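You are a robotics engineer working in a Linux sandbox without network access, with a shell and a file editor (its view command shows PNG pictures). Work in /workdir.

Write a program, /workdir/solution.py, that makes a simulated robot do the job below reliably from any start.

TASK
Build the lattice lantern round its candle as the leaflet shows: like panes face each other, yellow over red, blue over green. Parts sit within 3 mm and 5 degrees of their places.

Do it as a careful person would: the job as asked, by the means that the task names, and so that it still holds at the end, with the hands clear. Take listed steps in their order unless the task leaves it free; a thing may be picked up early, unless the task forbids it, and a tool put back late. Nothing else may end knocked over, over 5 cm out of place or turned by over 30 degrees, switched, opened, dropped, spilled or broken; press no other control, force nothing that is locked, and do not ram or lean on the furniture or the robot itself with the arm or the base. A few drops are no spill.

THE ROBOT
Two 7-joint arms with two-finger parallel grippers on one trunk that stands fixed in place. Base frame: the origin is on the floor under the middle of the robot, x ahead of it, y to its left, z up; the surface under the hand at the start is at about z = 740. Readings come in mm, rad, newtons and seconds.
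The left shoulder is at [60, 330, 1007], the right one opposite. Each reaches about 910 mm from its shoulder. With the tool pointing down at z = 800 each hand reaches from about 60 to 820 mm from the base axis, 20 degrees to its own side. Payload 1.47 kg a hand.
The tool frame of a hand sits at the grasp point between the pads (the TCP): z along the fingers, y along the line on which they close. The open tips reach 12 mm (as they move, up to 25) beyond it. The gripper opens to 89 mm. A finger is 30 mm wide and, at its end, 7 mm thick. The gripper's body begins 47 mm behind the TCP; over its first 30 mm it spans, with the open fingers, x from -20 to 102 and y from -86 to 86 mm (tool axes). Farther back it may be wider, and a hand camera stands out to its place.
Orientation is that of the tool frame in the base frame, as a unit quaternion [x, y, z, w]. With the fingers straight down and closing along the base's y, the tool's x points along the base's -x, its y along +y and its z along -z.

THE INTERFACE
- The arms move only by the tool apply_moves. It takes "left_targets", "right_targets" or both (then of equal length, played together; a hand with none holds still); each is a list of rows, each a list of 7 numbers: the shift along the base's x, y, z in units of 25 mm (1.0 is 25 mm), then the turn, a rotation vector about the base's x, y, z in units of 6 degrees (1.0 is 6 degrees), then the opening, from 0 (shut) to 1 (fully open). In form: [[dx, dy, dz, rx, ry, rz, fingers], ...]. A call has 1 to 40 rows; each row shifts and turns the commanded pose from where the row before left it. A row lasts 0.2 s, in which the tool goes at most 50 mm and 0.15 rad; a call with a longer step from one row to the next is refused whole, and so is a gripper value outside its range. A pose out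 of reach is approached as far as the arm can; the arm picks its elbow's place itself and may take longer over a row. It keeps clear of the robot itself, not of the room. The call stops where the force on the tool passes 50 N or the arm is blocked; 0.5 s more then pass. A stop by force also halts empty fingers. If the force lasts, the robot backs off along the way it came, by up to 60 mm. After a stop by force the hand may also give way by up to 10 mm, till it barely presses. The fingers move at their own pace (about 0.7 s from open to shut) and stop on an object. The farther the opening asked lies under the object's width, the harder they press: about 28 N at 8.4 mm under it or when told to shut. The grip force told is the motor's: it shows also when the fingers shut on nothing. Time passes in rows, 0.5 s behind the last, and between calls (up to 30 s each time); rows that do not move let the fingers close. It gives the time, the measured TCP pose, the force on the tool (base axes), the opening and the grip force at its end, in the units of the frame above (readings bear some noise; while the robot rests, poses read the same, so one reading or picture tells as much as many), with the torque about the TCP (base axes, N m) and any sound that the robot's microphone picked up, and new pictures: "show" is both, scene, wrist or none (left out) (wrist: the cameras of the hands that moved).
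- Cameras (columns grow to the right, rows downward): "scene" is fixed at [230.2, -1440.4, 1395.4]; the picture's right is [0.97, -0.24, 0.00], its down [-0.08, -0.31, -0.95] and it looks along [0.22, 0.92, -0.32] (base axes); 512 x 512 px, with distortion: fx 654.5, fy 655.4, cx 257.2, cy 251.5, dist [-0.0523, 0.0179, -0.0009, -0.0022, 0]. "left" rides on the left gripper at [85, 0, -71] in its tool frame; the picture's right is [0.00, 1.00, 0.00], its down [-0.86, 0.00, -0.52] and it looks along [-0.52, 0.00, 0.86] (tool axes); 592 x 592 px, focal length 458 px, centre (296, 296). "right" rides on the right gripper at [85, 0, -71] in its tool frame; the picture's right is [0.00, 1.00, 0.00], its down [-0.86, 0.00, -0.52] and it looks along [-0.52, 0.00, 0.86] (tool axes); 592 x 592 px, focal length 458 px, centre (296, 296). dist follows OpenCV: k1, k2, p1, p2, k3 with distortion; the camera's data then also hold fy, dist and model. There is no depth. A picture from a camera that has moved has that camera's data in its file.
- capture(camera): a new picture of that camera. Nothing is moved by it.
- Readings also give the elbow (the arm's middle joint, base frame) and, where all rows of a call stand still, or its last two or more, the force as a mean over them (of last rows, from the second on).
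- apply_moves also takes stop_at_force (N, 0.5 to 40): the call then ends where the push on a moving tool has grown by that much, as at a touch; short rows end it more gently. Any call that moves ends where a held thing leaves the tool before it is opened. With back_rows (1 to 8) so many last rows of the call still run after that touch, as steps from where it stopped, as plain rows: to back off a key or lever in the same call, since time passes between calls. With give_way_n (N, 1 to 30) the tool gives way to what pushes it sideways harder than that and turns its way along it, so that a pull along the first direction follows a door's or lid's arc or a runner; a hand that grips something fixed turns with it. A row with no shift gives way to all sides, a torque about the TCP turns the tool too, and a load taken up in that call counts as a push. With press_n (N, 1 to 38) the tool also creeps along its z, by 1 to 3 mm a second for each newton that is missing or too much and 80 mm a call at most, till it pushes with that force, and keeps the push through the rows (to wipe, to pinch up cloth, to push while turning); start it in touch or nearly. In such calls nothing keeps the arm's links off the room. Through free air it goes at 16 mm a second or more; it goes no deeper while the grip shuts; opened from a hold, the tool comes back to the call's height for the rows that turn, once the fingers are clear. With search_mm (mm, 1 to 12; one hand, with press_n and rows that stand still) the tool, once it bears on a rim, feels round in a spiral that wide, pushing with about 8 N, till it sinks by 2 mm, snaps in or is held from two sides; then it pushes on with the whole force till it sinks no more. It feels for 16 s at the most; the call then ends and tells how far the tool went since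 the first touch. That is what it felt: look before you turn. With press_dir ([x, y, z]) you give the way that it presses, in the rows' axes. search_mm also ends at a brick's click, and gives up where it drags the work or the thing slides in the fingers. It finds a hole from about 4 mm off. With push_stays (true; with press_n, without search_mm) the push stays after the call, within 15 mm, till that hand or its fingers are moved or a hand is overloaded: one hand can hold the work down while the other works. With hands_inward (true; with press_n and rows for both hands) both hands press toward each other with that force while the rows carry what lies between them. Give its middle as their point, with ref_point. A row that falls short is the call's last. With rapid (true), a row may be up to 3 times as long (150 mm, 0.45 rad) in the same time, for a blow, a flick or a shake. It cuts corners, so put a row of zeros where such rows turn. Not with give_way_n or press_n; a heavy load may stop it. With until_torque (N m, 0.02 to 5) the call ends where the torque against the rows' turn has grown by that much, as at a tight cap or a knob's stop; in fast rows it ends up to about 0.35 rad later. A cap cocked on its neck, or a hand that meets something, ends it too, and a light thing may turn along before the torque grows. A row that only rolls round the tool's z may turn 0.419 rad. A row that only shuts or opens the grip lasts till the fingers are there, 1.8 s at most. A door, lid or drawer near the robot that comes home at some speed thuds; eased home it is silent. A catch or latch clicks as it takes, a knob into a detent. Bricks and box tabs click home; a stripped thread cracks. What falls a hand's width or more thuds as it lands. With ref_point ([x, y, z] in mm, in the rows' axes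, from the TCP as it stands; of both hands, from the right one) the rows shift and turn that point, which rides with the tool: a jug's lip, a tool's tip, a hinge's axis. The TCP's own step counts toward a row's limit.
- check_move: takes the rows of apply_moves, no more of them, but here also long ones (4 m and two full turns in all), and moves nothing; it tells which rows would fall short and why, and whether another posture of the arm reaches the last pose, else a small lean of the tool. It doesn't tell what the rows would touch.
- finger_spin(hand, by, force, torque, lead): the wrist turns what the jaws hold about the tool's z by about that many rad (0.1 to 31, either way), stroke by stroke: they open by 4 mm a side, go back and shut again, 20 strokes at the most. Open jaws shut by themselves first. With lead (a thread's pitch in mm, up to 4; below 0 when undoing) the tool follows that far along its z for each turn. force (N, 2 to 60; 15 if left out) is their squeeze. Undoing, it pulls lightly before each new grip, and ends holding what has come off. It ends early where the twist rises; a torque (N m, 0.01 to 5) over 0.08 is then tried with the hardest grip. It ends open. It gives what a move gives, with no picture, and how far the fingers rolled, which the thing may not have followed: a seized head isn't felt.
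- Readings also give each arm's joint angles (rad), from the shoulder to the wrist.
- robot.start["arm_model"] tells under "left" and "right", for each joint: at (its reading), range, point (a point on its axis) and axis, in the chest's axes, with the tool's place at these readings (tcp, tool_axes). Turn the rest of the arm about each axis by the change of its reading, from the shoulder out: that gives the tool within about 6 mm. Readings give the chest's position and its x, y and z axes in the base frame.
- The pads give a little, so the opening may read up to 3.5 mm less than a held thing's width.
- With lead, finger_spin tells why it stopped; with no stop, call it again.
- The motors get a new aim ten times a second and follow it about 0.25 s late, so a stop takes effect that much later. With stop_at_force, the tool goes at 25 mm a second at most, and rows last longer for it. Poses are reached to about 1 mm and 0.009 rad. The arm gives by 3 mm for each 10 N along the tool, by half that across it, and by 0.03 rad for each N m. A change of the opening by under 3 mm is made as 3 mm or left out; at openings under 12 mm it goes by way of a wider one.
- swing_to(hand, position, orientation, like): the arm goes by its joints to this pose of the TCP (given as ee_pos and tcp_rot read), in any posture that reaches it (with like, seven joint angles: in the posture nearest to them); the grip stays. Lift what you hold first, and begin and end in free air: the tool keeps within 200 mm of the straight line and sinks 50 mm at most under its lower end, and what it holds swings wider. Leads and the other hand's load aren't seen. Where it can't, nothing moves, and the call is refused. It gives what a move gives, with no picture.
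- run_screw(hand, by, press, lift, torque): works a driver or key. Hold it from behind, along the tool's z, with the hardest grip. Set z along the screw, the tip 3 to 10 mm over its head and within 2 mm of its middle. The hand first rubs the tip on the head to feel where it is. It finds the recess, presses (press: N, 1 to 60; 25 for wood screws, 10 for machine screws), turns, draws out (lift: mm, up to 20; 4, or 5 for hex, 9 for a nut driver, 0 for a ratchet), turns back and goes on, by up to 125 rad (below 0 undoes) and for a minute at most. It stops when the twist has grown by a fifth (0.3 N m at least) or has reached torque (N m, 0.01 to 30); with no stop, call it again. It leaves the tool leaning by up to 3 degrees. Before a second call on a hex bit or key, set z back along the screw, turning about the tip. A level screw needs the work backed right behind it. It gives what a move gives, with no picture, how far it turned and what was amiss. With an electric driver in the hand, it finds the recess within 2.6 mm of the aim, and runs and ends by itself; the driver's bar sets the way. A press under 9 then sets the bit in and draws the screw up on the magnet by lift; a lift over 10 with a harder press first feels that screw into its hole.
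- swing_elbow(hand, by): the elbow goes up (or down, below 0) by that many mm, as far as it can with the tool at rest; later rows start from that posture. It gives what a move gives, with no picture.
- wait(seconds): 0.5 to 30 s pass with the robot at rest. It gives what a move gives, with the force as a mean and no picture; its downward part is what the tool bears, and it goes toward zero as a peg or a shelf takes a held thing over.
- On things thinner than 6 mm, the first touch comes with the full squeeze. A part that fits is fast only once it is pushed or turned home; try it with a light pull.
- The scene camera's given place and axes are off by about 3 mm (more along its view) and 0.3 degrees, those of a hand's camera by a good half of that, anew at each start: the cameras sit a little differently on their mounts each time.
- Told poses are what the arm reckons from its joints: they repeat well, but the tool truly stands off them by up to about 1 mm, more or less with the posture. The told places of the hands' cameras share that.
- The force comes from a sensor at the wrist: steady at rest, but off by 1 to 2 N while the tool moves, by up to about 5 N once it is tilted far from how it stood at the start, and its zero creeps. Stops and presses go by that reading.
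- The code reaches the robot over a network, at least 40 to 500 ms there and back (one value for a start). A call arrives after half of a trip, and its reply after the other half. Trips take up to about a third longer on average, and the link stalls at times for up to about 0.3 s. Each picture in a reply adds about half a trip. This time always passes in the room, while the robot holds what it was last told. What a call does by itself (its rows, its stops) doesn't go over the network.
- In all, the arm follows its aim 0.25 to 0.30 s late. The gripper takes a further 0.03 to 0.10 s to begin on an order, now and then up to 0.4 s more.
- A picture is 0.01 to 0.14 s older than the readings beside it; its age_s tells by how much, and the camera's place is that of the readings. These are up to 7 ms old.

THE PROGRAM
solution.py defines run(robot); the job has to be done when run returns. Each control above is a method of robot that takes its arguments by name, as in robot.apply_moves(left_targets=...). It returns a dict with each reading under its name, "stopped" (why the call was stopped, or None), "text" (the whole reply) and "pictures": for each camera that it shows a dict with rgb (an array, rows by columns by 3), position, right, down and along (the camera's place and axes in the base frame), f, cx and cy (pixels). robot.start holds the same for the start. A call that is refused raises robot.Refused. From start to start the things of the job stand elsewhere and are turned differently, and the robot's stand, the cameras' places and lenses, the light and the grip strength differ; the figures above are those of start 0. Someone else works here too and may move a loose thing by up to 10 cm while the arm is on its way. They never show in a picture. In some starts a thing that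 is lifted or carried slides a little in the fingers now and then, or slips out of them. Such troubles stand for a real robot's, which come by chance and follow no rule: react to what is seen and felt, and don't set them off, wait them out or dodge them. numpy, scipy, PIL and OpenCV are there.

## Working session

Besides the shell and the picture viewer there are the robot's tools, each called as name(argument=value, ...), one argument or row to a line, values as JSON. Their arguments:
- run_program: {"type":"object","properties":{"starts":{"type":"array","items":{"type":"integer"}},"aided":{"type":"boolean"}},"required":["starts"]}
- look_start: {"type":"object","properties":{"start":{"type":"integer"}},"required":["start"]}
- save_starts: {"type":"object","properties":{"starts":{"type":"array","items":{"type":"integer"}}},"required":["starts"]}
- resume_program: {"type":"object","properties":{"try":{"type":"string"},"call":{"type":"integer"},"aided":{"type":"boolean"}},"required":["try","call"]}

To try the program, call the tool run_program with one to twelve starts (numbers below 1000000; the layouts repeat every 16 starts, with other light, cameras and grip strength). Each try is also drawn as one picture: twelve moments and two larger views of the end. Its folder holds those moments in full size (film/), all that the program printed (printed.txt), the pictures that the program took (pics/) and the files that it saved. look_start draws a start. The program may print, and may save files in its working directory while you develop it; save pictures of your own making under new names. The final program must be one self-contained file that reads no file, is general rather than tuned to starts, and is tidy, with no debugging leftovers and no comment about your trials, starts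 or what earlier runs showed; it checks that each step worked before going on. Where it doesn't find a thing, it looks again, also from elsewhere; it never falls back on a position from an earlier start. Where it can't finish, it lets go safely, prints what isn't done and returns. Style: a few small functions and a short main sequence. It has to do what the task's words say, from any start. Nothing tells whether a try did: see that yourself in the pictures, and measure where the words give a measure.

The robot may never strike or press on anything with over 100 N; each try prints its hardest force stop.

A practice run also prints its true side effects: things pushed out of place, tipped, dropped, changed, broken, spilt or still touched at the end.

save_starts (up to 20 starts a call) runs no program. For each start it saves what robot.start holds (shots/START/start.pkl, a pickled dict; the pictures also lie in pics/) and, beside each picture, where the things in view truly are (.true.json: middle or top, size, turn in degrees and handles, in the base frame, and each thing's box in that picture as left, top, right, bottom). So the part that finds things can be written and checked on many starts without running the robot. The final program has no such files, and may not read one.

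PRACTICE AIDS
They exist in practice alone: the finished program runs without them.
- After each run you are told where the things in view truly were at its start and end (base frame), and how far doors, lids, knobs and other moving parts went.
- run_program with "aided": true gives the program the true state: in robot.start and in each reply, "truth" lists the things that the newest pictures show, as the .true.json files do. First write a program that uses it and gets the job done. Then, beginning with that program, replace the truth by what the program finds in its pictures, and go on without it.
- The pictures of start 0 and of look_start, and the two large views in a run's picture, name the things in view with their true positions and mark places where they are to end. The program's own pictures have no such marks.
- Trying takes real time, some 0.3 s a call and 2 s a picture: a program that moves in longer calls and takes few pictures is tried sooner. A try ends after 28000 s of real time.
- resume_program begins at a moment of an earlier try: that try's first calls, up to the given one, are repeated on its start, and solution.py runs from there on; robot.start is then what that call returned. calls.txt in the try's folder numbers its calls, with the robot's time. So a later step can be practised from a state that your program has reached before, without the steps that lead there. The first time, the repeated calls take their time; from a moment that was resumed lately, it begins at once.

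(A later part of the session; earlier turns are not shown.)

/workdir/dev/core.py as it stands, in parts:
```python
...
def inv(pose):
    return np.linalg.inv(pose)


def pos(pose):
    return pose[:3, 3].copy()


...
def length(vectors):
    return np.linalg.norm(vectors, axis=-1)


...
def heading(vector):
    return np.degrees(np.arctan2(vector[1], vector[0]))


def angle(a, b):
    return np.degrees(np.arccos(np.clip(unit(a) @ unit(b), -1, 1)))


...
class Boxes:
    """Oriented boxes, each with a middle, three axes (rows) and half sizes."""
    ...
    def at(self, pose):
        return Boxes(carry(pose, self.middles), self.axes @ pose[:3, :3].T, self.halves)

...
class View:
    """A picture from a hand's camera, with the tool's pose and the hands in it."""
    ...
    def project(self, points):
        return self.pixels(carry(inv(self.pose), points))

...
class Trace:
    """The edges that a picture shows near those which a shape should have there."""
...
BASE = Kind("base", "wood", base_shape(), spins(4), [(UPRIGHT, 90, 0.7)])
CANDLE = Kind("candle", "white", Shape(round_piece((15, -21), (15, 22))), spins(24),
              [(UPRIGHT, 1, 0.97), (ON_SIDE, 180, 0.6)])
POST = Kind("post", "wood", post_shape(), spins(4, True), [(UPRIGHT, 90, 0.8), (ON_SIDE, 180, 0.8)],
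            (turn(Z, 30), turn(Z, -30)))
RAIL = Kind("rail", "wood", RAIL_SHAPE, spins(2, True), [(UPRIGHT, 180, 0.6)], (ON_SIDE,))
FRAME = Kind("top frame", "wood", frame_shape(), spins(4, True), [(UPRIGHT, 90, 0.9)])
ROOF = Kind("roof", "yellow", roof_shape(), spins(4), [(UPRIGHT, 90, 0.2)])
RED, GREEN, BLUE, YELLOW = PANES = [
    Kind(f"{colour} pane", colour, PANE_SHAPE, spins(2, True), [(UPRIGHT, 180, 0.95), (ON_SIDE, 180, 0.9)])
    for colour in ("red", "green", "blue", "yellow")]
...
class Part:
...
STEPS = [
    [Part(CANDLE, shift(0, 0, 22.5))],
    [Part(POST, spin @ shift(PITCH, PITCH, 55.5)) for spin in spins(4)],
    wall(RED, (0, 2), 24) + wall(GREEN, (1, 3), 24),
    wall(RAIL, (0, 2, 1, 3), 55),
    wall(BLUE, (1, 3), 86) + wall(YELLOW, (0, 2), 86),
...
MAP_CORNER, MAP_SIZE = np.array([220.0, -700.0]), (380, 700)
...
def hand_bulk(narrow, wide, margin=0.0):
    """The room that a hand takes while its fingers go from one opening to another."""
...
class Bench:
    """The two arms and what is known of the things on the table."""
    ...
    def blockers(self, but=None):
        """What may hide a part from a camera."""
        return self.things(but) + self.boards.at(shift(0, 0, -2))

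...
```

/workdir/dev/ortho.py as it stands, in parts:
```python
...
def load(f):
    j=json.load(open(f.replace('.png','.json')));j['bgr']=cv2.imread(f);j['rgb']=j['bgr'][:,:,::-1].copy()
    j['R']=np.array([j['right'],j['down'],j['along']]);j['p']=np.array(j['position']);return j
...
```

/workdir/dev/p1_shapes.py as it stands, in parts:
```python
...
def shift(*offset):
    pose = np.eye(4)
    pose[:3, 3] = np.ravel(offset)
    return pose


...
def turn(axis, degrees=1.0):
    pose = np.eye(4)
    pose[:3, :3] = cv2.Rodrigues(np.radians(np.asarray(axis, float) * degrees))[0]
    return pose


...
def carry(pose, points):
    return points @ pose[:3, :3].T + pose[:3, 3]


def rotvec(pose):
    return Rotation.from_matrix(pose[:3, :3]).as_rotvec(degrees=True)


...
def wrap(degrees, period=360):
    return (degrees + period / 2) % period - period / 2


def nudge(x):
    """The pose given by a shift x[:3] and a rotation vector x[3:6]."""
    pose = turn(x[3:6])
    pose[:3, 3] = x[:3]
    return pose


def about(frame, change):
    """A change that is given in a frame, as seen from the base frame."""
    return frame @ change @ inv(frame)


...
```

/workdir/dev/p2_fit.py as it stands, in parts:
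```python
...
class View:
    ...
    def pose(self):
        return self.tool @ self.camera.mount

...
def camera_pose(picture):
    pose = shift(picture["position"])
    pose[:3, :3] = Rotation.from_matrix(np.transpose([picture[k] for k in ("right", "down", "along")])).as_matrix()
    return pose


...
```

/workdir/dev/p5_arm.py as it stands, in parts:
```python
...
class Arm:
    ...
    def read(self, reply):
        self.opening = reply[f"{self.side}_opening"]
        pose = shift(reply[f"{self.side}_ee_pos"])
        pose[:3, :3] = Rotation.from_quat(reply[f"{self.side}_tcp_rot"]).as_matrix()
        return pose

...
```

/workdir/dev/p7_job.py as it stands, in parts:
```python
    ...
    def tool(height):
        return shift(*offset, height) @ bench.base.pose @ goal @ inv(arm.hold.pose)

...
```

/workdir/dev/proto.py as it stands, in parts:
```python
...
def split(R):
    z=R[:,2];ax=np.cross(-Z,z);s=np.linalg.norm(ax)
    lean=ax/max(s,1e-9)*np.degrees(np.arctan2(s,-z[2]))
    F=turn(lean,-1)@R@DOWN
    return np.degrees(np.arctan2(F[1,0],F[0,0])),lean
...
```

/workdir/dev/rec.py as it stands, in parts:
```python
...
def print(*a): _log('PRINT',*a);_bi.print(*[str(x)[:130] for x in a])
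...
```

```bash
cd /workdir; cat > dev/replay.py <<'EOF'
import os,sys,glob,pickle,types
os.environ['OPENBLAS_NUM_THREADS']='1'
sys.path.insert(0,'/workdir/dev')
from core import *
import core
np.set_printoptions(suppress=True,precision=1,linewidth=200)
KINDS={k.name:k for k in [BASE,CANDLE,POST,RAIL,FRAME,ROOF,*PANES]}
def P(T): return '%s y%.1f t%.1f'%(pos(T),heading(T[:,0]),angle(T[:3,2],Z))
class Run:
    def __init__(s,d):
        s.d=d=glob.glob('/workdir/runs/'+d)[0]
        r=pickle.load(open(d+'/rec.pkl','rb'));s.vs=r['views'];s.calls=r['calls']
        s.cams={k:types.SimpleNamespace(told_mount=v[0],mount=v[1],table_tint=v[2],pad_offset=v[3],side=k) for k,v in r['cams'].items()}
        s.pics=sorted([p for p in glob.glob(d+'/pics/*.png')+glob.glob(d+'/pics/*.jpg') if not os.path.basename(p).startswith('000')],key=lambda p:int(os.path.basename(p).split('_')[0]))
    def view(s,i,hands=None):
        m=s.vs[i];cam=s.cams[m['side']];T=m['tool']@cam.told_mount
        pic=dict(rgb=cv2.imread(s.pics[i])[...,::-1].copy(),position=pos(T),right=T[:3,0],down=T[:3,1],along=T[:3,2],f=m['focal'],cx=m['centre'][0]+.5,cy=m['centre'][1]+.5)
        v=View(pic,cam,hands if hands is not None else hand_bulk(88.8,88.8).at(m['tool']));v.idx=i;return v
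    def dec(s,a):
        if isinstance(a,tuple):
            if a[0]=='V': return s.view(a[1],s.dec(a[2]))
            if a[0]=='B': return Boxes(*[np.float64(x) for x in a[1:]])
            if a[0]=='K': return KINDS[a[1]]
            if a[0]=='P': return Part(KINDS[a[1]],a[2].copy())
        if isinstance(a,list): return [s.dec(b) for b in a]
        return a
    def call(s,k):
        name,n,args,st,truth=s.calls[k]
        b=Bench.__new__(Bench)
        for key in st: setattr(b,key,s.dec(st[key]))
        places=[p for step in STEPS for p in step]
        b.seated=[min((q for q in places if q.kind is p.kind),key=lambda q:length(pos(q.pose)-pos(p.pose))) for p in b.seated]
        b.likely=np.ones(MAP_SIZE[::-1],np.float32)
        s.truth=truth
        return b,s.dec(args)
def draw(view,parts,blockers=Boxes(),crop=None,scale=1,colours=[(0,255,0),(255,0,0),(0,0,255),(255,0,255)]):
    im=cv2.resize(view.rgb,None,fx=scale,fy=scale,interpolation=cv2.INTER_CUBIC)
    for j,group in enumerate(parts):
        for p in (group if isinstance(group,list) else [group]):
            t=Trace(view,p.kind.shape,p.kind.colour,inv(view.pose)@p.pose,(blockers(p) if callable(blockers) else blockers)+view.hands,2)
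            for o in t.origins: cv2.circle(im,tuple(np.int32(np.round((o+.5)*scale-.5)).tolist()),1,colours[j%4],-1)
    if crop is not None:
        c=np.int32(view.project(np.array([crop[0]]))[0]*scale);h=int(crop[1]*scale)
        im=cv2.getRectSubPix(im,(2*h,2*h),(float(c[0]),float(c[1])))
    return im
def save(ims,name,cols=3):
    while len(ims)%cols: ims.append(ims[0]*0)
    cv2.imwrite(name,np.vstack([np.hstack(ims[i:i+cols]) for i in range(0,len(ims),cols)])[...,::-1])
EOF
ls runs | tail -4; ls runs/011_start13/pics | wc -l; ls runs/011_start13/pics | head -5; grep -n -E "lantern|PRINT|parts #|=====" runs/011_start13/out.txt | cut -c1-210 | sed -n '1,200p' | awk 'NR>44' | head -60
```

```text
010_start6
010_start8
011_start0
011_start13
504
000_left.json
000_left.png
000_right.json
000_right.png
000_scene.json
536: 465   733 ===== rail [-40.   0.  55.]
546: 478   752 PRINT Setback: the rail has moved.
582: 518   804 parts #230 8 base [ 439.6 -278.2  765.8] y2.7 t0.0 top(480,-35,753|15) roo(522,312,760|0) blu(604,-340,776|0) blu(523,-231,776|0) yel(563,-231,776|0) yel(644,-340,775|0) rai(482,200,759|0) rai(46
583: 518   804 ===== rail [-40.   0.  55.]
599: 538   840  lantern #255 False [0. 0. 0.] [ 0. -0.  0.] [0.01, 0.0, 0.2, 0.04, 0.28] 
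609: 550   857  lantern #260 False [0. 0. 0.] [-0.  0.  0.] [0.03, 0.01, 0.2, 0.06, 0.25] 
619: 562   875  lantern #265 False [0. 0. 0.] [-0.  0. -0.] [0.01, 0.01, 0.13, 0.06, 0.41] 
629: 574   893  lantern #270 False [0. 0. 0.] [-0.  0. -0.] [0.01, 0.01, 0.14, 0.04, 0.41] 
636: 583   905 PRINT Setback: the base is not to be seen.
681: 628   975 parts #274 7 base [ 463.3 -279.3  770.1] y-2.0 t4.1 top(481,-27,754|0) roo(522,312,760|0) blu(606,-340,776|7) yel(563,-231,776|0) yel(647,-340,776|8) rai(482,200,759|0) rai(465,154,759|0)
682: 628   975 ===== rail [-40.   0.  55.]
698: 648  1011  lantern #303 False [0. 0. 0.] [-0.  0.  0.] [0.01, 0.08, 0.05, 0.0, 0.28] 
707: 657  1023 PRINT Setback: the left arm cannot get there (it found no way there; nothing moved).
748: 702  1094 parts #307 8 base [ 448.5 -277.9  767.4] y3.7 t10.8 top(482,-40,754|3) roo(522,312,760|0) blu(522,-231,775|0) blu(606,-340,776|5) yel(564,-231,776|4) yel(644,-340,775|0) rai(482,201,758|0) rai(46
749: 702  1094 ===== rail [-40.   0.  55.]
765: 722  1130  lantern #332 False [0. 0. 0.] [ 0. -0. -0.] [0.01, 0.03, 0.15, 0.06, 0.26] 
775: 734  1148  lantern #337 False [0. 0. 0.] [ 0.  0. -0.] [0.02, 0.01, 0.21, 0.05, 0.16] 
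782: 743  1160 PRINT Setback: the base is not to be seen.
823: 788  1230 parts #341 8 base [467.8 -24.7 776.3] y34.5 t0.0 top(449,-289,758|0) roo(522,312,760|0) blu(606,-340,776|6) blu(524,-232,776|3) yel(561,-230,776|5) yel(644,-340,775|0) rai(465,154,759|0) rai(483,
824: 788  1230 ===== rail [-40.   0.  55.]
840: 808  1263  lantern #366 True [ 0.1 -0.1 -0.2] [ 0.1 -0.   0.1] [0.45, 0.56, 0.3, 0.49, 0.51] ERR [-0.1 -0.8  8.6] 1 tilt0
845: 812  1266  lantern #368 True [-0.2  0.5 -0. ] [ 0.1 -0.  -0. ] [0.48, 0.13, 0.28, 0.48, 0.5] ERR [-0.2 -0.4  8.5] 1 tilt0
851: 816  1276 ===== rail [40. -0. 55.]
869: 837  1305  lantern #372 True [ 0.1 -0.6 -0.1] [-0.1  0.2 -0.1] [0.53, 0.4, 0.39, 0.32, 0.46] ERR [-0.1 -1.   8.5] 0 tilt0
874: 841  1308  lantern #374 True [-0.5 -0.3 -0.2] [-0.1  0.1 -0.1] [0.22, 0.41, 0.44, 0.25, 0.55] ERR [-0.7 -1.3  8.3] 0 tilt0
880: 845  1318 ===== check
887: 859  1336  lantern #375 True [ 0.4  0.4 -0.1] [-0.1 -0.1  0.5] [0.37, 0.35, 0.37, 0.38, 0.46] ERR [-0.3 -0.9  8.2] 1 tilt0
889: 859  1336 PRINT Setback: the rail is not in its place.
922: 897  1388 parts #377 6 base [467.5 -24.3 773. ] y34.5 t4.8 top(449,-289,758|0) roo(522,312,759|0) blu(606,-340,775|6) blu(523,-231,775|0) yel(644,-340,775|0) yel(561,-231,775|4)
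923: 897  1388 ===== rail [ 0. 40. 55.]
924: 897  1388 PRINT Setback: no rail is to be seen.
957: 935  1442 parts #398 7 base [ 440.1 -278.2  766.6] y0.9 t0.0 top(455,-23,757|7) roo(522,312,759|0) blu(523,-231,775|0) blu(604,-340,775|0) yel(642,-340,776|3) yel(564,-231,776|4) rai(524,-58,758|5)
958: 935  1442 ===== rail [ 0. 40. 55.]
965: 947  1463 PRINT Setback: the rail is not where it was seen.
1000: 985  1513 parts #421 7 base [468.3 -24.7 773.2] y35.2 t5.1 top(449,-289,758|0) roo(522,312,760|0) blu(524,-231,776|4) blu(604,-341,776|0) yel(563,-231,776|0) yel(646,-339,776|6) rai(308,240,747|92)
1001: 985  1513 ===== rail [ 0. 40. 55.]
1008: 998  1535 PRINT Setback: the rail is not where it was seen.
1009: 999  1538 PRINT Not done: rail, blue pane, blue pane, yellow pane, yellow pane, top frame, roof.
```

```bash
cd /workdir; grep -v -E "^ *[0-9]+ +[0-9]+ +(!|swing)" runs/011_start13/out.txt | awk '($1>=130 && $1<=175 && !/measure/) || ($1>=465 && $1<=478) || ($1>518 && $1<=538)' | cut -c1-200; grep -n "PRINT" runs/011_start*/out.txt | cut -c1-150 | head -5; grep -B3 -m1 "post is not where" runs/011_start0/out.txt | cut -c1-200;  grep -B3 -m1 "post is not where" runs/011_start13/out.txt | cut -c1-200; grep "parts #" runs/011_start0/out.txt | cut -c1-620;  grep "parts #" runs/011_start13/out.txt | head -4 | tail -3| cut -c1-620
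```

```text
 131   212 ===== post [-40.   40.   55.5]
 145   232 PRINT Setback: the post is not where it was seen.
 465   733 ===== rail [-40.   0.  55.]
 473   743  measure #228 rail [435.3 231.1 757.3] y-2.5 t0.0 d1.2 s0.81 
 478   752  last look #229 [435.3 230.4 757.4] y177.4 t0.0 s0.00 
 478   752 PRINT Setback: the rail has moved.
 525   819  measure #252 rail [464.  153.8 757. ] y147.2 t0.0 d1.8 s0.82 ERR [-1.  -0.2 -0. ] 0 tilt0
 530   827  last look #253 [463.6 153.7 757. ] y147.2 t0.0 s0.79 ERR [-1.4 -0.3 -0. ] 0 tilt0
 533   831  grasped left op 12.0 cost 0 depth 12.7 side 0 lean 0 roll 171
 538   840  held #254 [ 0.1 -0.   0.1] [-0.  -0.6 -0. ] s0.49 ERR [-0.6  1.3 -0.3] -0 tilt0
 538   840  lantern #255 False [0. 0. 0.] [ 0. -0.  0.] [0.01, 0.0, 0.2, 0.04, 0.28] 
runs/011_start0/out.txt:700: 622   862 PRINT Setback: the left arm cannot get there (it found no way there; nothing moved).
runs/011_start0/out.txt:1127:1051  1418 PRINT The lantern is built.
runs/011_start13/out.txt:206: 145   232 PRINT Setback: the post is not where it was seen.
runs/011_start13/out.txt:546: 478   752 PRINT Setback: the rail has moved.
runs/011_start13/out.txt:636: 583   905 PRINT Setback: the base is not to be seen.
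 141   227   ! apply l [621.1 312.2 947.9] F [0.2 0.3 0.4] op 88.9 ["left joints allow a turn about the tool's z of: [3.142, -3.142]"]
 144   232   ! apply l [620.8 311.3 947.9] F [-0.3  0.4  0.2] op 88.9 ["left joints allow a turn about the tool's z of: [0.524, -6.283]"]
 145   232  measure #121 post [620.4 299.2 816.7] y85.4 t0.0 d12.5 s0.30 ERR [-0.6  8.2 -1.3] -8 tilt0
 145   232 PRINT Setback: the post is not where it was seen.
  38    47 parts #0 19 base [555.4  31.8 769.3] y-1.9 t0.0 top(488,-236,759|0) roo(624,371,761|0) pos(719,405,818|0) pos(722,349,819|0) pos(730,238,821|0) pos(730,294,821|0) can(431,266,756|93) blu(611,-159,777|0) blu(697,-267,778|5) yel(651,-159,774|4) yel(738,-265,775|0) gre(618,-270,778|7) gre(732,-155,776|0) red(692,-156,776|0) red(656,-269,780|3) rai(467,192,756|18) rai(605,264,759|0) rai(523,339,759|0) rai(708,185,748|90)
  63    99 parts #57 19 base [554.5  31.2 767.4] y-2.1 t0.0 top(487,-237,757|0) roo(624,371,758|0) pos(720,405,818|0) pos(723,349,819|0) pos(729,237,819|0) pos(730,293,819|3) can(431,266,755|93) blu(695,-267,775|0) blu(611,-161,775|0) yel(650,-159,774|0) yel(737,-265,774|3) gre(731,-156,774|0) gre(615,-271,775|0) red(691,-158,775|0) red(656,-269,776|0) rai(605,264,756|0) rai(523,340,756|0) rai(466,193,755|17) rai(707,184,747|90)
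 667   927 parts #243 7 base [553.8  31.1 774.9] y-2.1 t0.0 top(491,-238,757|0) roo(624,370,758|0) blu(614,-161,775|0) blu(700,-266,776|0) yel(654,-159,775|0) yel(740,-264,775|0) rai(708,184,747|90)
  63   102 parts #56 19 base [467.6 -24.8 768.9] y34.4 t0.0 top(451,-289,758|0) roo(522,312,760|0) pos(627,179,819|0) pos(624,235,819|0) pos(617,347,819|0) pos(621,311,814|3) can(518,223,773|0) blu(605,-340,776|0) blu(524,-231,775|0) yel(564,-231,775|0) yel(645,-340,775|0) gre(644,-230,775|0) gre(527,-341,775|5) red(604,-230,776|0) red(563,-341,776|7) rai(464,153,758|0) rai(436,231,759|0) rai(391,171,758|0) rai(383,323,758|0)
 183   287 parts #122 17 base [467.8 -24.8 768.8] y34.4 t0.0 top(451,-289,758|0) roo(522,312,759|0) pos(627,179,819|0) pos(624,235,819|0) pos(621,291,819|0) blu(606,-340,775|0) blu(525,-231,775|3) yel(566,-231,776|6) yel(646,-340,775|0) gre(644,-230,774|0) gre(527,-341,775|5) red(604,-230,775|0) red(565,-341,775|0) rai(464,153,758|0) rai(436,231,758|0) rai(383,323,758|0) rai(391,171,759|0)
 518   804 parts #230 8 base [ 439.6 -278.2  765.8] y2.7 t0.0 top(480,-35,753|15) roo(522,312,760|0) blu(604,-340,776|0) blu(523,-231,776|0) yel(563,-231,776|0) yel(644,-340,775|0) rai(482,200,759|0) rai(464,153,759|0)
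```

```bash
cd /workdir; grep -E "offer|REFUSED|swing" runs/011_start0/out.txt | awk '$1>12' | cut -c1-230; grep -E "REFUSED|swing" runs/011_start13/out.txt | awk '$1>12'| cut -c1-230;  cat > dev/fk.py <<'EOF'
from replay import *
S=pickle.load(open('/workdir/shots/0/start.pkl','rb'));M=S['arm_model']
def fk(side,q):
    m=M[side];T=np.eye(4);T[:3,3]=m['tcp'];T[:3,:3]=np.array(m['tool_axes']).T
    J=m['joints'];A=np.eye(4)
    for j,a in zip(J,q): A=A@about(shift(j['point']),turn(j['axis'],np.degrees(a-j['at'])))
    return shift(S['chest position'])@A@T
if __name__=='__main__':
    print(M['left'].keys());print([j['range'] for j in M['left']['joints']])
    np.set_printoptions(precision=2)
    for side in('left','right'):
        for j7 in(-2.5,-.93,.64,2.21):
            T=fk(side,[0.17,0.21,0.02,2.28,1.72,1.45,j7]);print(side,j7,pos(T),'x',T[:3,0],'z',T[:3,2])
        sg=1 if side=='left' else -1
        level = turn(X, 90 * sg) @ turn(Z, 90 * sg)
        for roll in(-180,-90,0,90): T=level@turn(Z,-roll*sg);print('  roll',roll,T[:3,0],T[:3,2])
EOF
cd dev; python3 fk.py
```

```text
  85   142  offer [510. 120. 950.] -2.501592653589793
  87   146   swing l [ 509.9  120.  1070.6] [ 0.3 -0.1  0.2] [-0.07, 0.12, -0.03, 2.17, 1.51, 1.64, 0.85] [0.17, 0.21, 0.02, 2.28, 1.72, 1.45, -2.5]
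 251   372   swing l [ 567.2   -7.9 1042.7] [ 1.3  1.5 -0.5] [0.59, 0.49, -0.0, 1.16, 0.0, 1.48, 0.55] [0.59, 0.5, 0.0, 1.15, 0.0, 1.49, 0.55]
 621   860  offer [510. 120. 950.] 0.64
 622   862 REFUSED swing_to {'position': [510.09, 119.95, 1069.45], 'orientation': [0.5, -0.5, 0.5, 0.5], 'like': [0.17, 0.21, 0.02, 2.28, 1.72, 1.45, 0.64]} it found no way there; nothing moved
 690   965  offer [510. 120. 950.] 0.64
 692   970   swing l [ 510.1  120.  1069.4] [-0.7 -0.1  0.1] [-1.38, 1.18, 1.67, 2.27, 0.58, 0.71, -1.85] [0.17, 0.21, 0.02, 2.28, 1.72, 1.45, 0.64]
 657  1023 REFUSED swing_to {'position': [399.34, -309.35, 952.33], 'orientation': [0.7, 0.71, -0.1, 0.1], 'like': [1.04, 0.74, 0.0, 1.04, 0.0, 1.35, 2.62]} it found no way there; nothing moved
dict_keys(['at', 'range', 'point', 'axis', 'slides', 'tcp', 'tool_axes'])Traceback (most recent call last):
  File "/workdir/dev/fk.py", line 9, in <module>
    print(M['left'].keys());print([j['range'] for j in M['left']['joints']])
                                                       ~~~~~~~~~^^^^^^^^^^
KeyError: 'joints'
```

```bash
cd /workdir/dev; python3 - <<'EOF'
import re
s=open('fk.py').read()
s=s.replace("J=m['joints'];A","A").replace("for j,a in zip(J,q): A=A@about(shift(j['point']),turn(j['axis'],np.degrees(a-j['at'])))","for p,ax,at,a in zip(m['point'],m['axis'],m['at'],q): A=A@about(shift(p),turn(ax,np.degrees(a-at)))").replace("print(M['left'].keys());print([j['range'] for j in M['left']['joints']])","print(M['left']['range'],M['left']['tool_axes'])")
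open('fk.py','w').write(s)
EOF
python3 fk.py; grep -B12 REFUSED ../runs/011_start13/out.txt | cut -c1-110 | tail -8;  grep -B4 REFUSED ../runs/011_start0/out.txt | cut -c1-110
```

```text
[[-3.05433, 3.05433], [-2.02458, 2.05949], [-3.05433, 3.05433], [-0.05236, 3.15905], [-3.05433, 3.05433], [-1.65806, 3.10669], [-3.05433, 3.05433]] [[-1.0, 0.0001, -0.001], [0.0001, 1.0, 0.0003], [0.001, 0.0003, -1.0]]
left -2.5 [480.9   11.63 995.83] x [-0. -0.  1.] z [ 0. -1. -0.]
left -0.93 [480.81  11.63 995.83] x [1. 0. 0.] z [ 0. -1. -0.]
left 0.64 [480.81  11.63 995.93] x [ 0.  0. -1.] z [ 0. -1. -0.]
left 2.21 [480.91  11.63 995.92] x [-1. -0. -0.] z [ 0. -1. -0.]
  roll -180 [-0. -0. -1.] [ 0. -1.  0.]
  roll -90 [-1.  0.  0.] [ 0. -1.  0.]
  roll 0 [0. 0. 1.] [ 0. -1.  0.]
  roll 90 [1. 0. 0.] [ 0. -1.  0.]
right -2.5 [480.84 -11.61 995.84] x [-0.  0.  1.] z [ 0.  1. -0.]
right -0.93 [480.8  -11.61 995.85] x [ 1. -0.  0.] z [ 0.  1. -0.]
right 0.64 [480.81 -11.61 995.89] x [ 0. -0. -1.] z [ 0.  1. -0.]
right 2.21 [480.85 -11.61 995.88] x [-1.  0. -0.] z [ 0.  1. -0.]
  roll -180 [-0.  0. -1.] [0. 1. 0.]
  roll -90 [-1. -0.  0.] [0. 1. 0.]
  roll 0 [ 0. -0.  1.] [0. 1. 0.]
  roll 90 [1. 0. 0.] [0. 1. 0.]
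 650  1014   ! apply l [ 449.3 -228.3 1022.9] F [0.2 0.4 1.2] op 12.0 ["left joints allow a turn about the too
 653  1018   ! apply l [ 445.3 -250.8 1026.1] F [0.2 0.5 1.3] op 12.0 ["left joints allow a turn about the too
 656  1023   ! apply l [ 421.6 -247.8 1023.8] F [0.  0.6 1.1] op 12.0 ["left joints allow a turn about the too
 657  1023  measure #304 base [ 439.6 -279.9  763.2] y0.8 t0.0 d7.7 s0.43 
 657  1023  measure #305 base [ 457.3 -309.4  769.5] y20.5 t0.0 d3.4 s0.21 
 657  1023  measure #306 base [ 473.  -282.8  766.4] y24.0 t0.0 d2.0 s0.22 
 657  1023  NOT HOME
 657  1023 REFUSED swing_to {'position': [399.34, -309.35, 952.33], 'orientation': [0.7, 0.71, -0.1, 0.1], 'li
 620   858   ! apply l [709.6 173.3 788. ] F [-1.2  0.6 -0.7] op 68.8 ["left joints allow a turn about the too
 621   860   ! apply l [709.7 173.2 945.1] F [-1.3  0.6 -0.3] op 68.8 ["left joints allow a turn about the too
 621   860  offer [510. 120. 950.] 0.64
 622   862   ! apply l [ 702.4  174.8 1014.5] F [-1.2  0.7 -0.2] op 68.8 ["left joints allow a turn about the 
 622   862 REFUSED swing_to {'position': [510.09, 119.95, 1069.45], 'orientation': [0.5, -0.5, 0.5, 0.5], 'lik
```

```bash
cd /workdir; grep -E "lantern #|=====" runs/011_start0/out.txt | sed -E 's/.*===== ([a-z]+).*/\n\1/; s/.*lantern #[0-9]+ (T|F)[a-z]+ \[[^]]*\] \[[^]]*\] (\[[^]]*\]).*/\1\2/; s/0\././g; s/, /,/g' | tr '\n' ' ' | sed 's/  /\n/g'; echo; grep -A12 "===== check" runs/011_start0/out.txt | grep measure | sed -E 's/.*measure #[0-9]+ ([a-z]+).* (d[0-9.]+ s[0-9.]+).*/\1 \2/' | tr '\n' ';'
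```

```text
 candle T[.81] T[.68] T[.84] T[.62]
check T[.74]
post T[.79] T[.66]
post T[.0,.82] T[.42,.8]
post T[.0,.69,.78] T[.4,.62,.75]
post T[.62,.65,.25,.62] T[.55,.66,.54,.58]
check T[.62,.56,.59,.54,.69]
red T[.43,.6,.58,.45,.72] T[.39,.53,.64,.57,.7] T[.44,.58,.6,.5,.73] T[.42,.55,.68,.59,.68] T[.44,.59,.63,.52,.72] T[.41,.53,.69,.59,.67] T[.44,.59,.61,.51,.83] T[.42,.53,.68,.59,.66] T[.44,.59,.61,.52,.78] T[.41,.53,.68,.57,.66]
red T[.58,.62,.58,.42,.71] T[.62,.63,.52,.4,.66] T[.58,.61,.56,.42,.74] T[.62,.67,.55,.42,.69] T[.57,.61,.56,.41,.73] T[.62,.66,.55,.4,.68] T[.55,.61,.56,.41,.8] T[.62,.65,.53,.41,.62] T[.58,.62,.58,.42,.82] T[.61,.68,.55,.38,.65]
green T[.54,.41,.6,.63,.79] T[.61,.4,.61,.64,.7]
green T[.42,.6,.75,.65,.77] T[.42,.66,.72,.62,.71]
check T[.64,.65,.63,.65,.61]
rail T[.46,.61,.73,.61,.56] T[.45,.12,.74,.65,.55]
rail T[.55,.62,.5,.44,.63] T[.55,.64,.09,.46,.53]
rail T[.59,.41,.39,.62,.61] T[.6,.07,.42,.64,.52]
rail
rail T[.34,.45,.49,.53,.59] T[.3,.48,.5,.2,.6]
check T[.6,.59,.56,.62,.57]
blue T[.6,.42,.58,.73,.66] T[.63,.43,.54,.68,.68]
blue T[.38,.58,.71,.65,.78] T[.43,.57,.7,.56,.74]
yellow T[.44,.56,.68,.53,.64] T[.45,.44,.7,.6,.57] T[.45,.57,.69,.57,.75] T[.45,.45,.71,.61,.53] T[.44,.57,.69,.56,.72] T[.45,.45,.69,.61,.52] T[.44,.57,.67,.56,.76] T[.44,.46,.7,.59,.5] T[.43,.56,.68,.55,.75] T[.42,.46,.68,.58,.54]
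yellow T[.52,.53,.54,.42,.63] T[.59,.52,.47,.41,.56] T[.53,.53,.53,.43,.57] T[.61,.59,.48,.44,.58] T[.55,.56,.53,.41,.68] T[.61,.56,.48,.42,.61] T[.52,.56,.54,.3,.7] T[.61,.58,.46,.34,.6] T[.54,.52,.56,.41,.77] T[.59,.57,.5,.42,.58]
check T[.67,.66,.66,.51,.61]
top T[.47,.49,.0,.39,.6] T[.47,.51,.0,.45,.49]
check T[.44,.33,.52,.45,.73,.57]
roof T[.15,.0,.0,.0,.66,.6] T[.47,.0,.0,.45,.56,.48]
check T[.44,.41,.48,.44,.71,.58] 
candle d0.7 s0.88;post d0.3 s0.63;post d0.8 s0.59;post d0.5 s0.62;post d0.5 s0.64;red d0.7 s0.57;red d0.8 s0.59;green d0.9 s0.79;green d1.0 s0.69;rail d1.9 s0.58;rail d2.0 s0.59;rail d2.1 s0.56;rail d1.8 s0.58;blue d1.4 s0.63;blue d0.8 s0.67;yellow d0.3 s0.79;yellow d0.5 s0.84;top d0.2 s0.74;roof d1.3 s0.57;
```

```bash
cd /workdir; grep -v -E "^ *[0-9]+ +[0-9]+ +(!|swing)" runs/011_start0/out.txt | awk '/===== red/{n++} n==1' | cut -c1-150 | sed -E 's/\[0\.[0-9]+, [^]]*\]//' | head -24;  grep -v -E "^ *[0-9]+ +[0-9]+ +(!|swing)" runs/011_start0/out.txt | awk '/===== green/{n++} n==1' | cut -c1-150 | sed -E 's/\[0\.[0-9]+, [^]]*\]//' | head -10; for s in 0 13; do grep -E "feel|=====" runs/011_start$s/out.txt | sed -E 's/.*===== ([a-z]+).*/|\1/; s/.*feel (T|F)[a-z]+ above goal (.*)/\1\2/' | tr '\n' ' '; echo; done
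```

```text
 275   400 ===== red pane [ 0. 40. 24.]
 282   416  measure #152 red pane [ 656.  -269.1  774.7] y92.6 t3.3 d1.3 s0.67 ERR [ 1.  -1.1  0.7] -0 tilt0
 287   421  last look #153 [ 656.  -269.3  774.7] y-86.9 t3.3 s0.57 ERR [ 1.  -1.3  0.7] 0 tilt0
 290   425  grasped right op 4.0 cost 0 depth 19.0 side 0 lean 3 roll 93
 295   433  held #154 [0.3 0.  3. ] [-0.   0.6  0. ] s0.55 ERR [-1.8 -1.  -3.1] 0 tilt0
 295   433  lantern #155 True [-0.3 -1.6  0.4] [-0.1  0.   0.1]  ERR [ 0.  -1.3  1. ] -0 tilt0
 299   436  held #156 [ 0.1  0.1 -0.3] [ 0.  -0.1 -0.1] s0.50 ERR [-1.6 -1.3 -2.3] 0 tilt0
 299   436  lantern #157 True [0.2 0.1 0.2] [-0.   0.1 -0.2]  ERR [ 0.3 -1.2  1.2] -0 tilt0
 301   440  feel True above goal 107.8
 303   441  held #158 [ 0.  -0.1 -5.6] [-0.   0.1 -0. ] s0.54 ERR [-2.  -1.1  2.9] -0 tilt0
 304   443  NOT HOME
 308   445  held #159 [0.3 0.1 5. ] [-0.   0.4 -0.1] s0.54 ERR [-2.2 -1.2 -2.7] 0 tilt0
 308   445  lantern #160 True [-0.2 -0.   0. ] [ 0.  -0.   0.1]  ERR [ 0.1 -1.2  1.2] -0 tilt0
 312   448  held #161 [ 0.1  0.  -0.1] [ 0.   0.1 -0.1] s0.56 ERR [-1.5 -1.1 -2.3] 0 tilt1
 312   448  lantern #162 True [0.2 0.  0. ] [-0.   0.  -0.1]  ERR [ 0.3 -1.1  1.3] -0 tilt0
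 314   452  feel True above goal 108.5
 316   453  held #163 [-0.  -0.  -5.1] [-0.   0.1 -0. ] s0.50 ERR [-1.5 -0.9  3.3] 1 tilt1
 317   455  NOT HOME
 321   457  held #164 [0.2 0.1 4.7] [-0.   0.2 -0.1] s0.58 ERR [-1.8 -1.  -2.1] 0 tilt1
 321   457  lantern #165 True [-0.1 -0.   0.2] [ 0. -0.  0.]  ERR [ 0.3 -1.2  1.5] -0 tilt0
 325   460  held #166 [ 0.1  0.  -0.1] [ 0.  0. -0.] s0.54 ERR [-1.7 -1.3 -1.9] 0 tilt1
 325   460  lantern #167 True [ 0.1 -0.  -0.2] [-0.   0.  -0.1]  ERR [ 0.4 -1.2  1.3] -0 tilt0
 327   464  feel True above goal 108.9
 329   465  held #168 [-0.1 -0.  -5. ] [-0.   0.1 -0. ] s0.52 ERR [-1.2 -1.3  3.4] 1 tilt0
 435   586 ===== green pane [-40.   0.  24.]
 443   596  measure #204 green pane [ 618.7 -271.   774.2] y93.1 t3.1 d3.5 s0.67 ERR [ 0.7 -2.   0.2] 0 tilt0
 448   602  last look #205 [ 618.3 -271.7  774.2] y-86.4 t3.1 s0.57 ERR [ 0.3 -2.7  0.2] 1 tilt0
 451   606  grasped right op 4.0 cost 0 depth 19.0 side 0 lean 3 roll 92
 456   614  held #206 [0.3 0.1 4.2] [ 0.1  0.3 -0.1] s0.66 ERR [-0.8 -3.3 -4.8] 0 tilt0
 456   614  lantern #207 True [-0.3  0.1  0.4] [ 0.1 -0.  -0. ]  ERR [-0.2 -1.1  1.1] 0 tilt0
 460   617  held #208 [ 0.4  0.1 -1.2] [ 0.   0.7 -0.1] s0.72 ERR [-1.  -3.6 -2.6] -0 tilt0
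 460   617  lantern #209 True [-0.1 -0.1  0.2] [ 0. -0. -0.]  ERR [-0.4 -1.2  1.2] 0 tilt0
 462   626  feel False above goal -5.0
|candle T8.4 F-5.0 |check |post F-5.0 |post F-5.0 |post F-5.0 |post F-5.0 |check |red T107.8 T108.5 T108.9 T108.3 T-0.6 |red T108.4 T109.2 T111.6 T109.7 F-5.0 |green F-5.0 |green F-5.0 |check |rail F-5.0 |rail F-5.0 |rail F-5.0 |rail F0.0 |rail F-5.0 |check |blue F-5.0 |blue F-5.0 |yellow T43.2 T48.6 T48.3 T45.8 F-5.0 |yellow T45.2 T45.8 T47.2 T47.6 F-5.0 |check |top F-5.0 |check |roof F-5.0 |check 
|candle T-0.6 |check |post F-5.0 |post |post F-5.0 |post F-5.0 |post F-5.0 |check |red T0.8 |red F-5.0 |green T0.1 |green T0.6 |check |rail F-5.0 |rail F-5.0 |rail |rail T3.8 |rail T4.4 |rail F0.0 |rail F-5.0 |rail F-5.0 |check |rail |rail |rail 
```

```bash
cd /workdir/dev; cat > t.py <<'EOF'
from replay import *
np.set_printoptions(precision=1)
r=Run('011_start0')
for k in (156,158,176,208):
    b,a=r.call(k)
    base=[t for t in r.truth if 'base' in t['name']][0]
    B=shift(np.array(base['centre'])+9.5*Z)@turn(Z,wrap(base['yaw'],90))
    print(k,r.calls[k][0],base['centre'],base['yaw'],P(b.base.pose),'tool',pos(inv(B)@a[0].tool@a[3]))
    for t in r.truth:
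        c=carry(inv(B),np.array(t['centre']))
        if length(c[:2])<70 and t is not base: print('  ',t['name'],c,t['yaw'],t['tilt'])
print(t)
b,a=r.call(158);v=a[0];b2,a2=r.call(156)
ims=[]
for v,bb in((a2[0],b2),(a[0],b)):
    held=Part(RED,v.tool@a[3]@a[2])
    ims.append(draw(v,[held,[Part(p.kind,b.base.pose@p.pose) for p in b.seated if p.kind is POST]],scale=2)[100:900,200:1000])
save(ims,'/tmp/o.png',2)
EOF
python3 t.py
```

```text
156 held [554.0, 32.0, 758.0] 178.0 [554.   30.7 768.5] y-2.0 t0.2 tool [ -1.2  36.  197.6]
   grooved post [-40.4  40.6  55.5] -92.0 0
   grooved post [39.6 40.4 55.5] -92.0 0
   grooved post [-40.6 -39.4  55.5] -92.0 0
   grooved post [ 40.4 -39.6  55.5] -92.0 0
   red pane [  0.7  37.  167.5] 178.0 0
158 held [554.0, 32.0, 758.0] 178.0 [554.3  30.8 768.7] y-2.2 t0.2 tool [ -0.5  36.  165.2]
   grooved post [-40.4  40.6  55.5] -92.0 0
   grooved post [40.6 39.4 56.5] -92.0 1
   grooved post [-40.6 -39.4  55.5] -92.0 0
   grooved post [ 40.4 -39.6  55.5] -92.0 0
   red pane [  1.7  37.1 135.5] 178.0 0
176 held [554.0, 32.0, 758.0] 178.0 [554.2  31.  768.8] y-2.1 t0.1 tool [ -1.3  37.8 194.8]
   grooved post [-40.4  40.6  55.5] -92.0 0
   grooved post [39.6 40.4 55.5] -92.0 0
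   grooved post [-40.6 -39.4  55.5] -92.0 0
   grooved post [ 40.4 -39.6  55.5] -92.0 0
   red pane [  0.6  39.  165.5] 178.0 0
208 held [554.0, 32.0, 758.0] 178.0 [553.8  30.9 768.6] y-1.9 t0.0 tool [-39.2  -3.5 199.6]
   grooved post [-40.4  39.6  55.5] -93.0 0
   grooved post [39.6 40.4 55.5] -92.0 0
   grooved post [-40.6 -39.4  55.5] -93.0 0
   grooved post [ 40.4 -39.6  55.5] -92.0 0
   red pane [ 0.6 40.  24.5] 178.0 0
   red pane [  0.4 -40.   24.5] 178.0 0
   green pane [-38.    0.7 169.5] -92.0 0
{'name': 'blue pane', 'centre': [613.0, -160.0, 774.0], 'size': [69.0, 4.0, 48.0], 'yaw': -87.0, 'tilt': 0, 'foot_top_z': [750.0, 798.0]}
```

View /tmp/o.png

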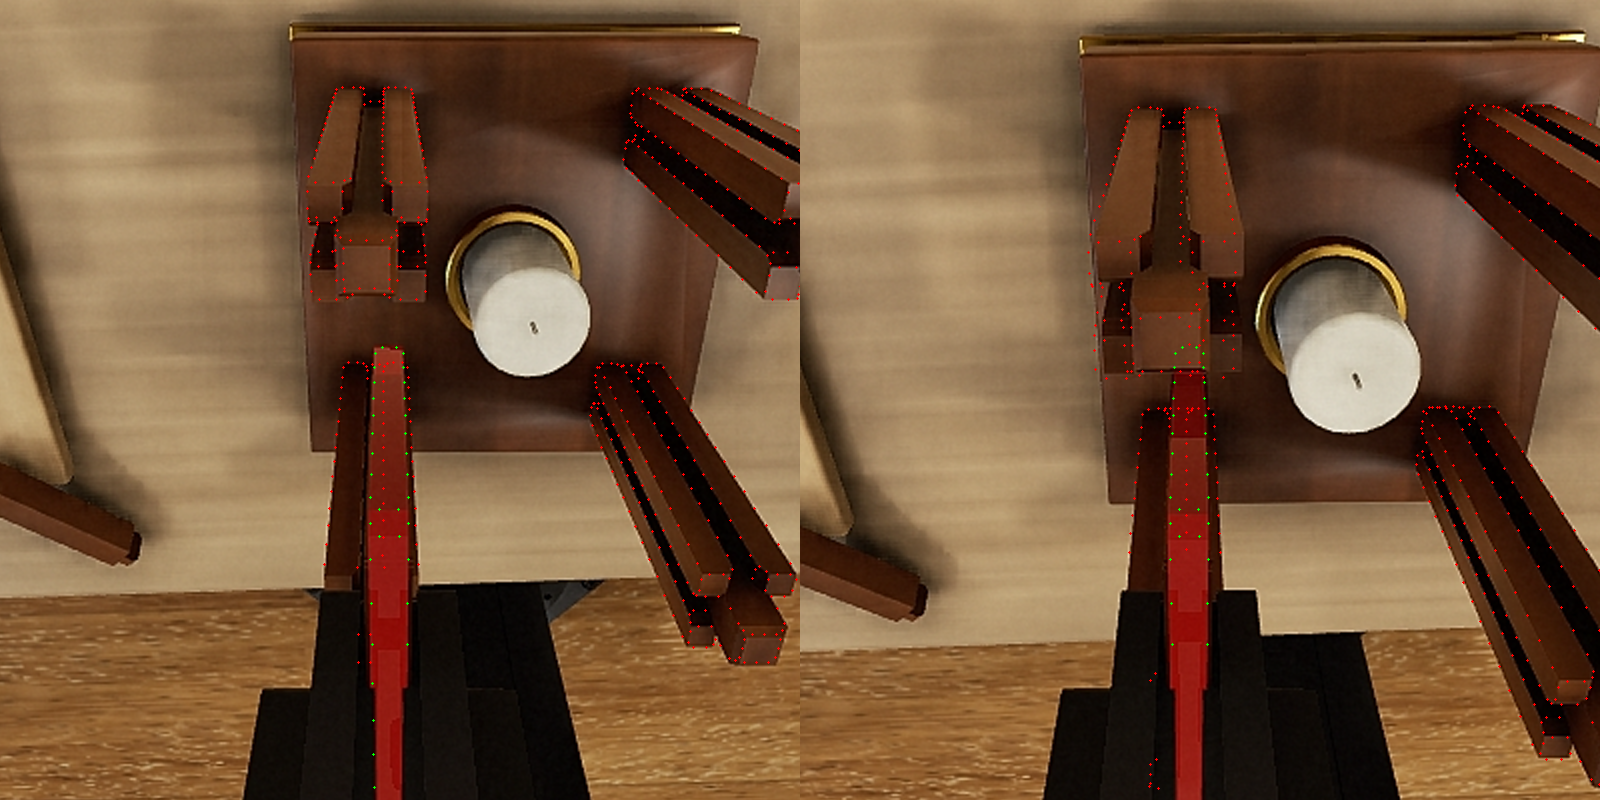

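```bash
cd /workdir/dev; cat > t.py <<'EOF'
from replay import *
for d in('011_start0','011_start13'):
    r=Run(d)
    E=np.array([[*(pos(v['tool'])-pos(v['aim'])),*rotvec(v['tool']@inv(v['aim']))] for v in r.vs])
    print(E.mean(0),E.std(0),np.abs(E).max(0),np.percentile(length(E[:,:2]),[50,75,90,99]))
r=Run('011_start0')
for v in r.vs:
    if 275<v['n']<320 or 435<v['n']<490: print(v['n'],v['side'][0],pos(v['aim']),pos(v['tool'])-pos(v['aim']),rotvec(v['tool']@inv(v['aim'])))
EOF
python3 t.py;  awk '$1>=291 && $1<=301' ../runs/011_start0/out.txt | grep -E "!|swing" | cut -c1-75
```

```text
[-0.5 -1.3 -0.1 -0.1 -0.1 -0. ] [1.  1.5 0.3 0.2 0.2 0.1] [2.5 3.8 0.8 0.7 0.5 0.3] [2.1 3.  3.3 4.2]
[-0.4  0.1 -0.1  0.   0.   0. ] [0.8 0.7 0.3 0.1 0.1 0.1] [2.5 2.2 1.  0.3 0.3 0.4] [0.8 1.3 1.8 2.3]
279 r [ 653.8 -268.4  948. ] [-2.  -0.8 -0.2] [-0.2  0.2 -0.1]
282 r [ 657.2 -269.4  948. ] [ 0.9 -2.   0.1] [ 0.1 -0.3 -0.2]
287 r [ 656.  -269.8  845.4] [ 1.1 -1.9  0.2] [ 0.1 -0.2 -0. ]
295 r [530.   71.7 976.8] [-1.2 -3.3 -0.2] [ 0.  -0.3  0.2]
299 r [554.6  69.2 965.1] [-1.3 -2.8  0.1] [-0.3 -0.3  0.1]
303 r [555.5  70.2 932.8] [-1.5 -3.8 -0.1] [0.1 0.3 0. ]
308 r [529.9  70.4 973.8] [-1.4 -2.9  0.3] [-0.1 -0.2  0.2]
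312 r [554.6  69.5 964.5] [-1.3 -3.  -0. ] [-0.  -0.1  0.2]
316 r [555.3  69.7 932.9] [-1.9 -3.   0.1] [0.  0.3 0.1]
440 r [ 613.5 -270.2  948. ] [-2.  -1.2 -0. ] [-0.  -0.2 -0. ]
443 r [ 617.  -271.2  948. ] [ 1.2 -1.7  0. ] [-0.1  0.1 -0.2]
448 r [ 618.8 -271.6  844.9] [ 1.1 -1.7  0.5] [ 0.2 -0.2  0.1]
456 r [514.9   6.5 976.7] [ 0.7 -1.7  0.4] [-0.1 -0.2  0.2]
460 r [515.3  31.4 966.4] [ 1.1 -2.2  0.7] [ 0.1 -0.1 -0.2]
468 r [ 723.9 -158.3  948. ] [ 1.2 -1.7  0.1] [ 0.1 -0.2 -0. ]
471 r [ 720.4 -157.8  947.8] [-1.5 -1.4  0.1] [-0.1 -0.   0.1]
476 r [ 734.9 -154.9  845.7] [ 0.8 -2.7  0.1] [-0.2 -0.3 -0.2]
484 r [594.3   3.7 976.7] [ 0.9 -2.1  0.2] [-0.1 -0.1  0.2]
488 r [595.2  28.7 967.6] [ 0.7 -1.5  0.2] [-0.2 -0.3 -0.2]
 291   427   ! apply r [ 655.9 -270.   828.4] F [ 0.2  0.3 -0.2] op 4.0 ["r
 292   429   ! apply r [ 655.6 -270.1  975.8] F [ 0.  -0.1 -0.3] op 4.0 ["r
 294   433   ! apply r [530.1  71.4 976.8] F [0. 0. 0.] op 4.0 ["right join
 296   435   ! apply r [554.7  69.6 979.7] F [0.2 0.1 0.1] op 4.0 ["right j
 297   436   ! apply r [554.4  69.4 965.7] F [ 0.1 -0.5 -0.1] op 4.0 ["righ
 298   436   ! apply r [554.5  69.3 964.9] F [ 0.   0.2 -0.2] op 4.0 ["righ
 300   438   ! apply r [555.2  69.  958.9] F [ 0.4 -0.2  0.1] op 4.0 ["righ
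 301   440   ! apply r [555.5  70.2 932.8] F [-0.1  0.2  0.8] op 4.0 ["righ
```

```bash
cd /workdir/dev; cat > t.py <<'EOF'
from replay import *
from scipy.optimize import least_squares
np.set_printoptions(precision=2)
def vec(T): return np.r_[pos(T),rotvec(T)]
for d in('011_start0','011_start13'):
    r=Run(d)
    for side in('left','right'):
        V=[v for v in r.vs if v['side']==side]
        C=shift(500,0,950)
        f=lambda x:np.concatenate([vec(inv(v['tool'])@about(C,nudge(x[:6]))@v['aim']@nudge(x[6:]))*[1,1,1,3,3,3] for v in V])
        s=least_squares(f,np.zeros(12));print(d,side,len(V),s.x[:6],s.x[6:],'res',s.fun.reshape(-1,6).std(0)/[1,1,1,3,3,3]);c=r.cams[side];print('    told mount',vec(c.told_mount),'calib',vec(inv(c.told_mount)@c.mount),'pad',pos(c.pad_offset))
for k in range(6):
    S=pickle.load(open('/workdir/shots/%d/start.pkl'%k,'rb'))
    o=[]
    for side in('left','right'):
        T=shift(S[side+'_ee_pos']);T[:3,:3]=Rotation.from_quat(S[side+'_tcp_rot']).as_matrix()
        o.append(vec(inv(T)@camera_pose(S['pictures'][side])))
    print(k,*o)
EOF
python3 t.py; cat ../runs/011_start0/pics/000_right.json | tr -d ' \n' | cut -c1-600; sed -n 1,25p dims.py | cut -c1-200
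```

```text
011_start0 left 81 [-0.13  0.25  0.71 -0.04 -0.06  0.02] [ 0.   -0.22  0.94 -0.07  0.02  0.03] res [0.27 0.26 0.28 0.12 0.11 0.1 ]
    told mount [ 85.06   0.3  -70.97 -24.39 -24.44  87.5 ] calib [-0.76 -1.01  0.44 -0.04  0.03  0.13] pad [ 0.55  0.09 -0.05]
011_start0 right 142 [-0.54 -1.5   2.85 -0.03 -0.04  0.01] [-0.58  1.46  2.9  -0.1   0.05  0.03] res [0.38 0.29 0.3  0.17 0.19 0.13]
    told mount [ 85.8   -1.4  -71.2  -24.43 -24.51  87.48] calib [-0.11 -0.57 -0.77  0.2   0.17  0.2 ] pad [ 0.67 -1.65 -0.03]
011_start13 left 163 [-0.04  0.41  0.49  0.01  0.02  0.01] [ 0.2  -0.42  0.72 -0.   -0.05 -0.03] res [0.27 0.26 0.28 0.12 0.11 0.13]
    told mount [ 84.8    0.47 -71.   -24.36 -24.34  87.59] calib [ 1.12 -0.61 -2.26 -0.1   0.01  0.03] pad [0.09 0.65 0.02]
011_start13 right 86 [-1.09 -0.47 -0.19  0.01  0.02  0.01] [-0.92  0.46 -0.29 -0.01  0.    0.01] res [0.26 0.25 0.26 0.11 0.11 0.11]
    told mount [ 86.    -0.46 -71.1  -24.39 -24.4   87.52] calib [-0.03  0.31 -1.96  0.03 -0.18  0.05] pad [ 1.09 -0.28  0.04]
0 [ 85.06   0.3  -70.97 -24.39 -24.44  87.5 ] [ 85.8   -1.4  -71.2  -24.43 -24.51  87.48]
1 [ 84.56  -0.2  -70.77 -24.38 -24.35  87.58] [ 85.3    1.7  -71.5  -24.41 -24.37  87.61]
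2 [ 84.7   -0.1  -70.6  -24.29 -24.33  87.54] [ 85.24   1.1  -71.23 -24.33 -24.33  87.57]
3 [ 84.56   0.26 -70.77 -24.47 -24.36  87.63] [ 86.4    0.9  -71.4  -24.48 -24.41  87.54]
4 [ 85.5   -0.7  -70.9  -24.47 -24.38  87.52] [ 83.7   -0.23 -71.3  -24.43 -24.42  87.56]
5 [ 85.2   -0.6  -70.5  -24.39 -24.43  87.53] [ 84.2    1.03 -71.4  -24.37 -24.38  87.66]
{"position":[356.3,-139.1,1120.7],"right":[-0.0012,1.0,-0.0012],"down":[0.855,0.0017,0.5186],"along":[0.5186,-0.0005,-0.855],"f":458.2,"cx":296.0,"cy":296.0,"age_s":0.113}
exec(open('p1_shapes.py').read());exec(open('p2_fit.py').read());exec(open('p3_parts.py').read());exec(open('p4_find.py').read())
import pickle,glob,time
np.set_printoptions(suppress=True,precision=2,linewidth=200)
def tip(o): return np.interp(o,[0,20,40,55,70,80,89],[24.6,25.2,24.1,22,18.7,15.5,12])
def hand(o):
    t=tip(o);h=o/2
    P=[box(15,(h,h+7),(t-41,t)),box(8,(h+7,h+13),(t-41,t-9)),box(15,(h+2,h+22),(t-56,t-41)),box(15,(10,max(56,h+45)),(-70,t-56))]
    return Boxes.around(*P,*[p*[1,-1,1] for p in P])
class Cam: pass
def tool(r,s):
    T=shift(r[s+'_ee_pos']);T[:3,:3]=Rotation.from_quat(r[s+'_tcp_rot']).as_matrix();return T
def loadrun(f):
    L=pickle.load(open(f,'rb'));cams={}
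    if isinstance(L[0],tuple): L=[dict(tag='x',side=s,pic=d['pictures'][s],truth=d.get('truth'),read=r) for d,r in L for s in d['pictures'] if s!='scene']
    for e in L:
        s=e['side']
        if s not in cams:
            c=cams[s]=Cam();n=f.split('start')[1].split('/')[0];st=pickle.load(open(f'../shots/{n}/start.pkl','rb'))
            c.told_mount=c.mount=inv(tool(st,s))@camera_pose(st['pictures'][s])
        v=e['view']=View(e['pic'],cams[s],None);v.opening=e['read'][s+'_opening'];v.hands=hand(v.opening).at(v.tool)
    g=np.mgrid[450:720:8,-450:450:8,745:746].reshape(3,-1).T
    for s,c in cams.items():
        t=np.vstack([sample(tints(v.rgb),v.project(g)[None])[0][v.shows(g,v.hands)] for v in [e['view'] for e in L if e['side']==s][:5]])
        c.table_tint=np.median(t[t[:,2]>np.percentile(t[:,2],90)-.5],0)
    return L,cams
```

```bash
cd /workdir/dev; cat > t.py <<'EOF'
from replay import *
ims=[]
for d in('011_start0','011_start13'):
  r=Run(d);last=None
  for k,c in enumerate(r.calls):
    if c[0]=='last': last=k
    if c[0]=='held' and 'pane' in c[2][1][1] and last==k-1 and len(ims)<10:
        b,(v,kind,hold,pad)=r.call(k)
        held=Part(kind,v.tool@pad@hold)
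        im=cv2.resize(v.rgb,None,fx=2,fy=2,interpolation=cv2.INTER_CUBIC)
        for p in v.project(carry(held.pose,kind.shape.corners)):
            p=np.int32((p+.5)*2-.5);s=1 if p[0]>592 else -1
            cv2.line(im,(int(p[0])+4*s,int(p[1])),(int(p[0])+16*s,int(p[1])),(255,255,255),1)
        ims.append(im[380:900,522:662])
save(ims,'/tmp/o.png',10)
EOF
python3 t.py
```

```text
(no output)
```

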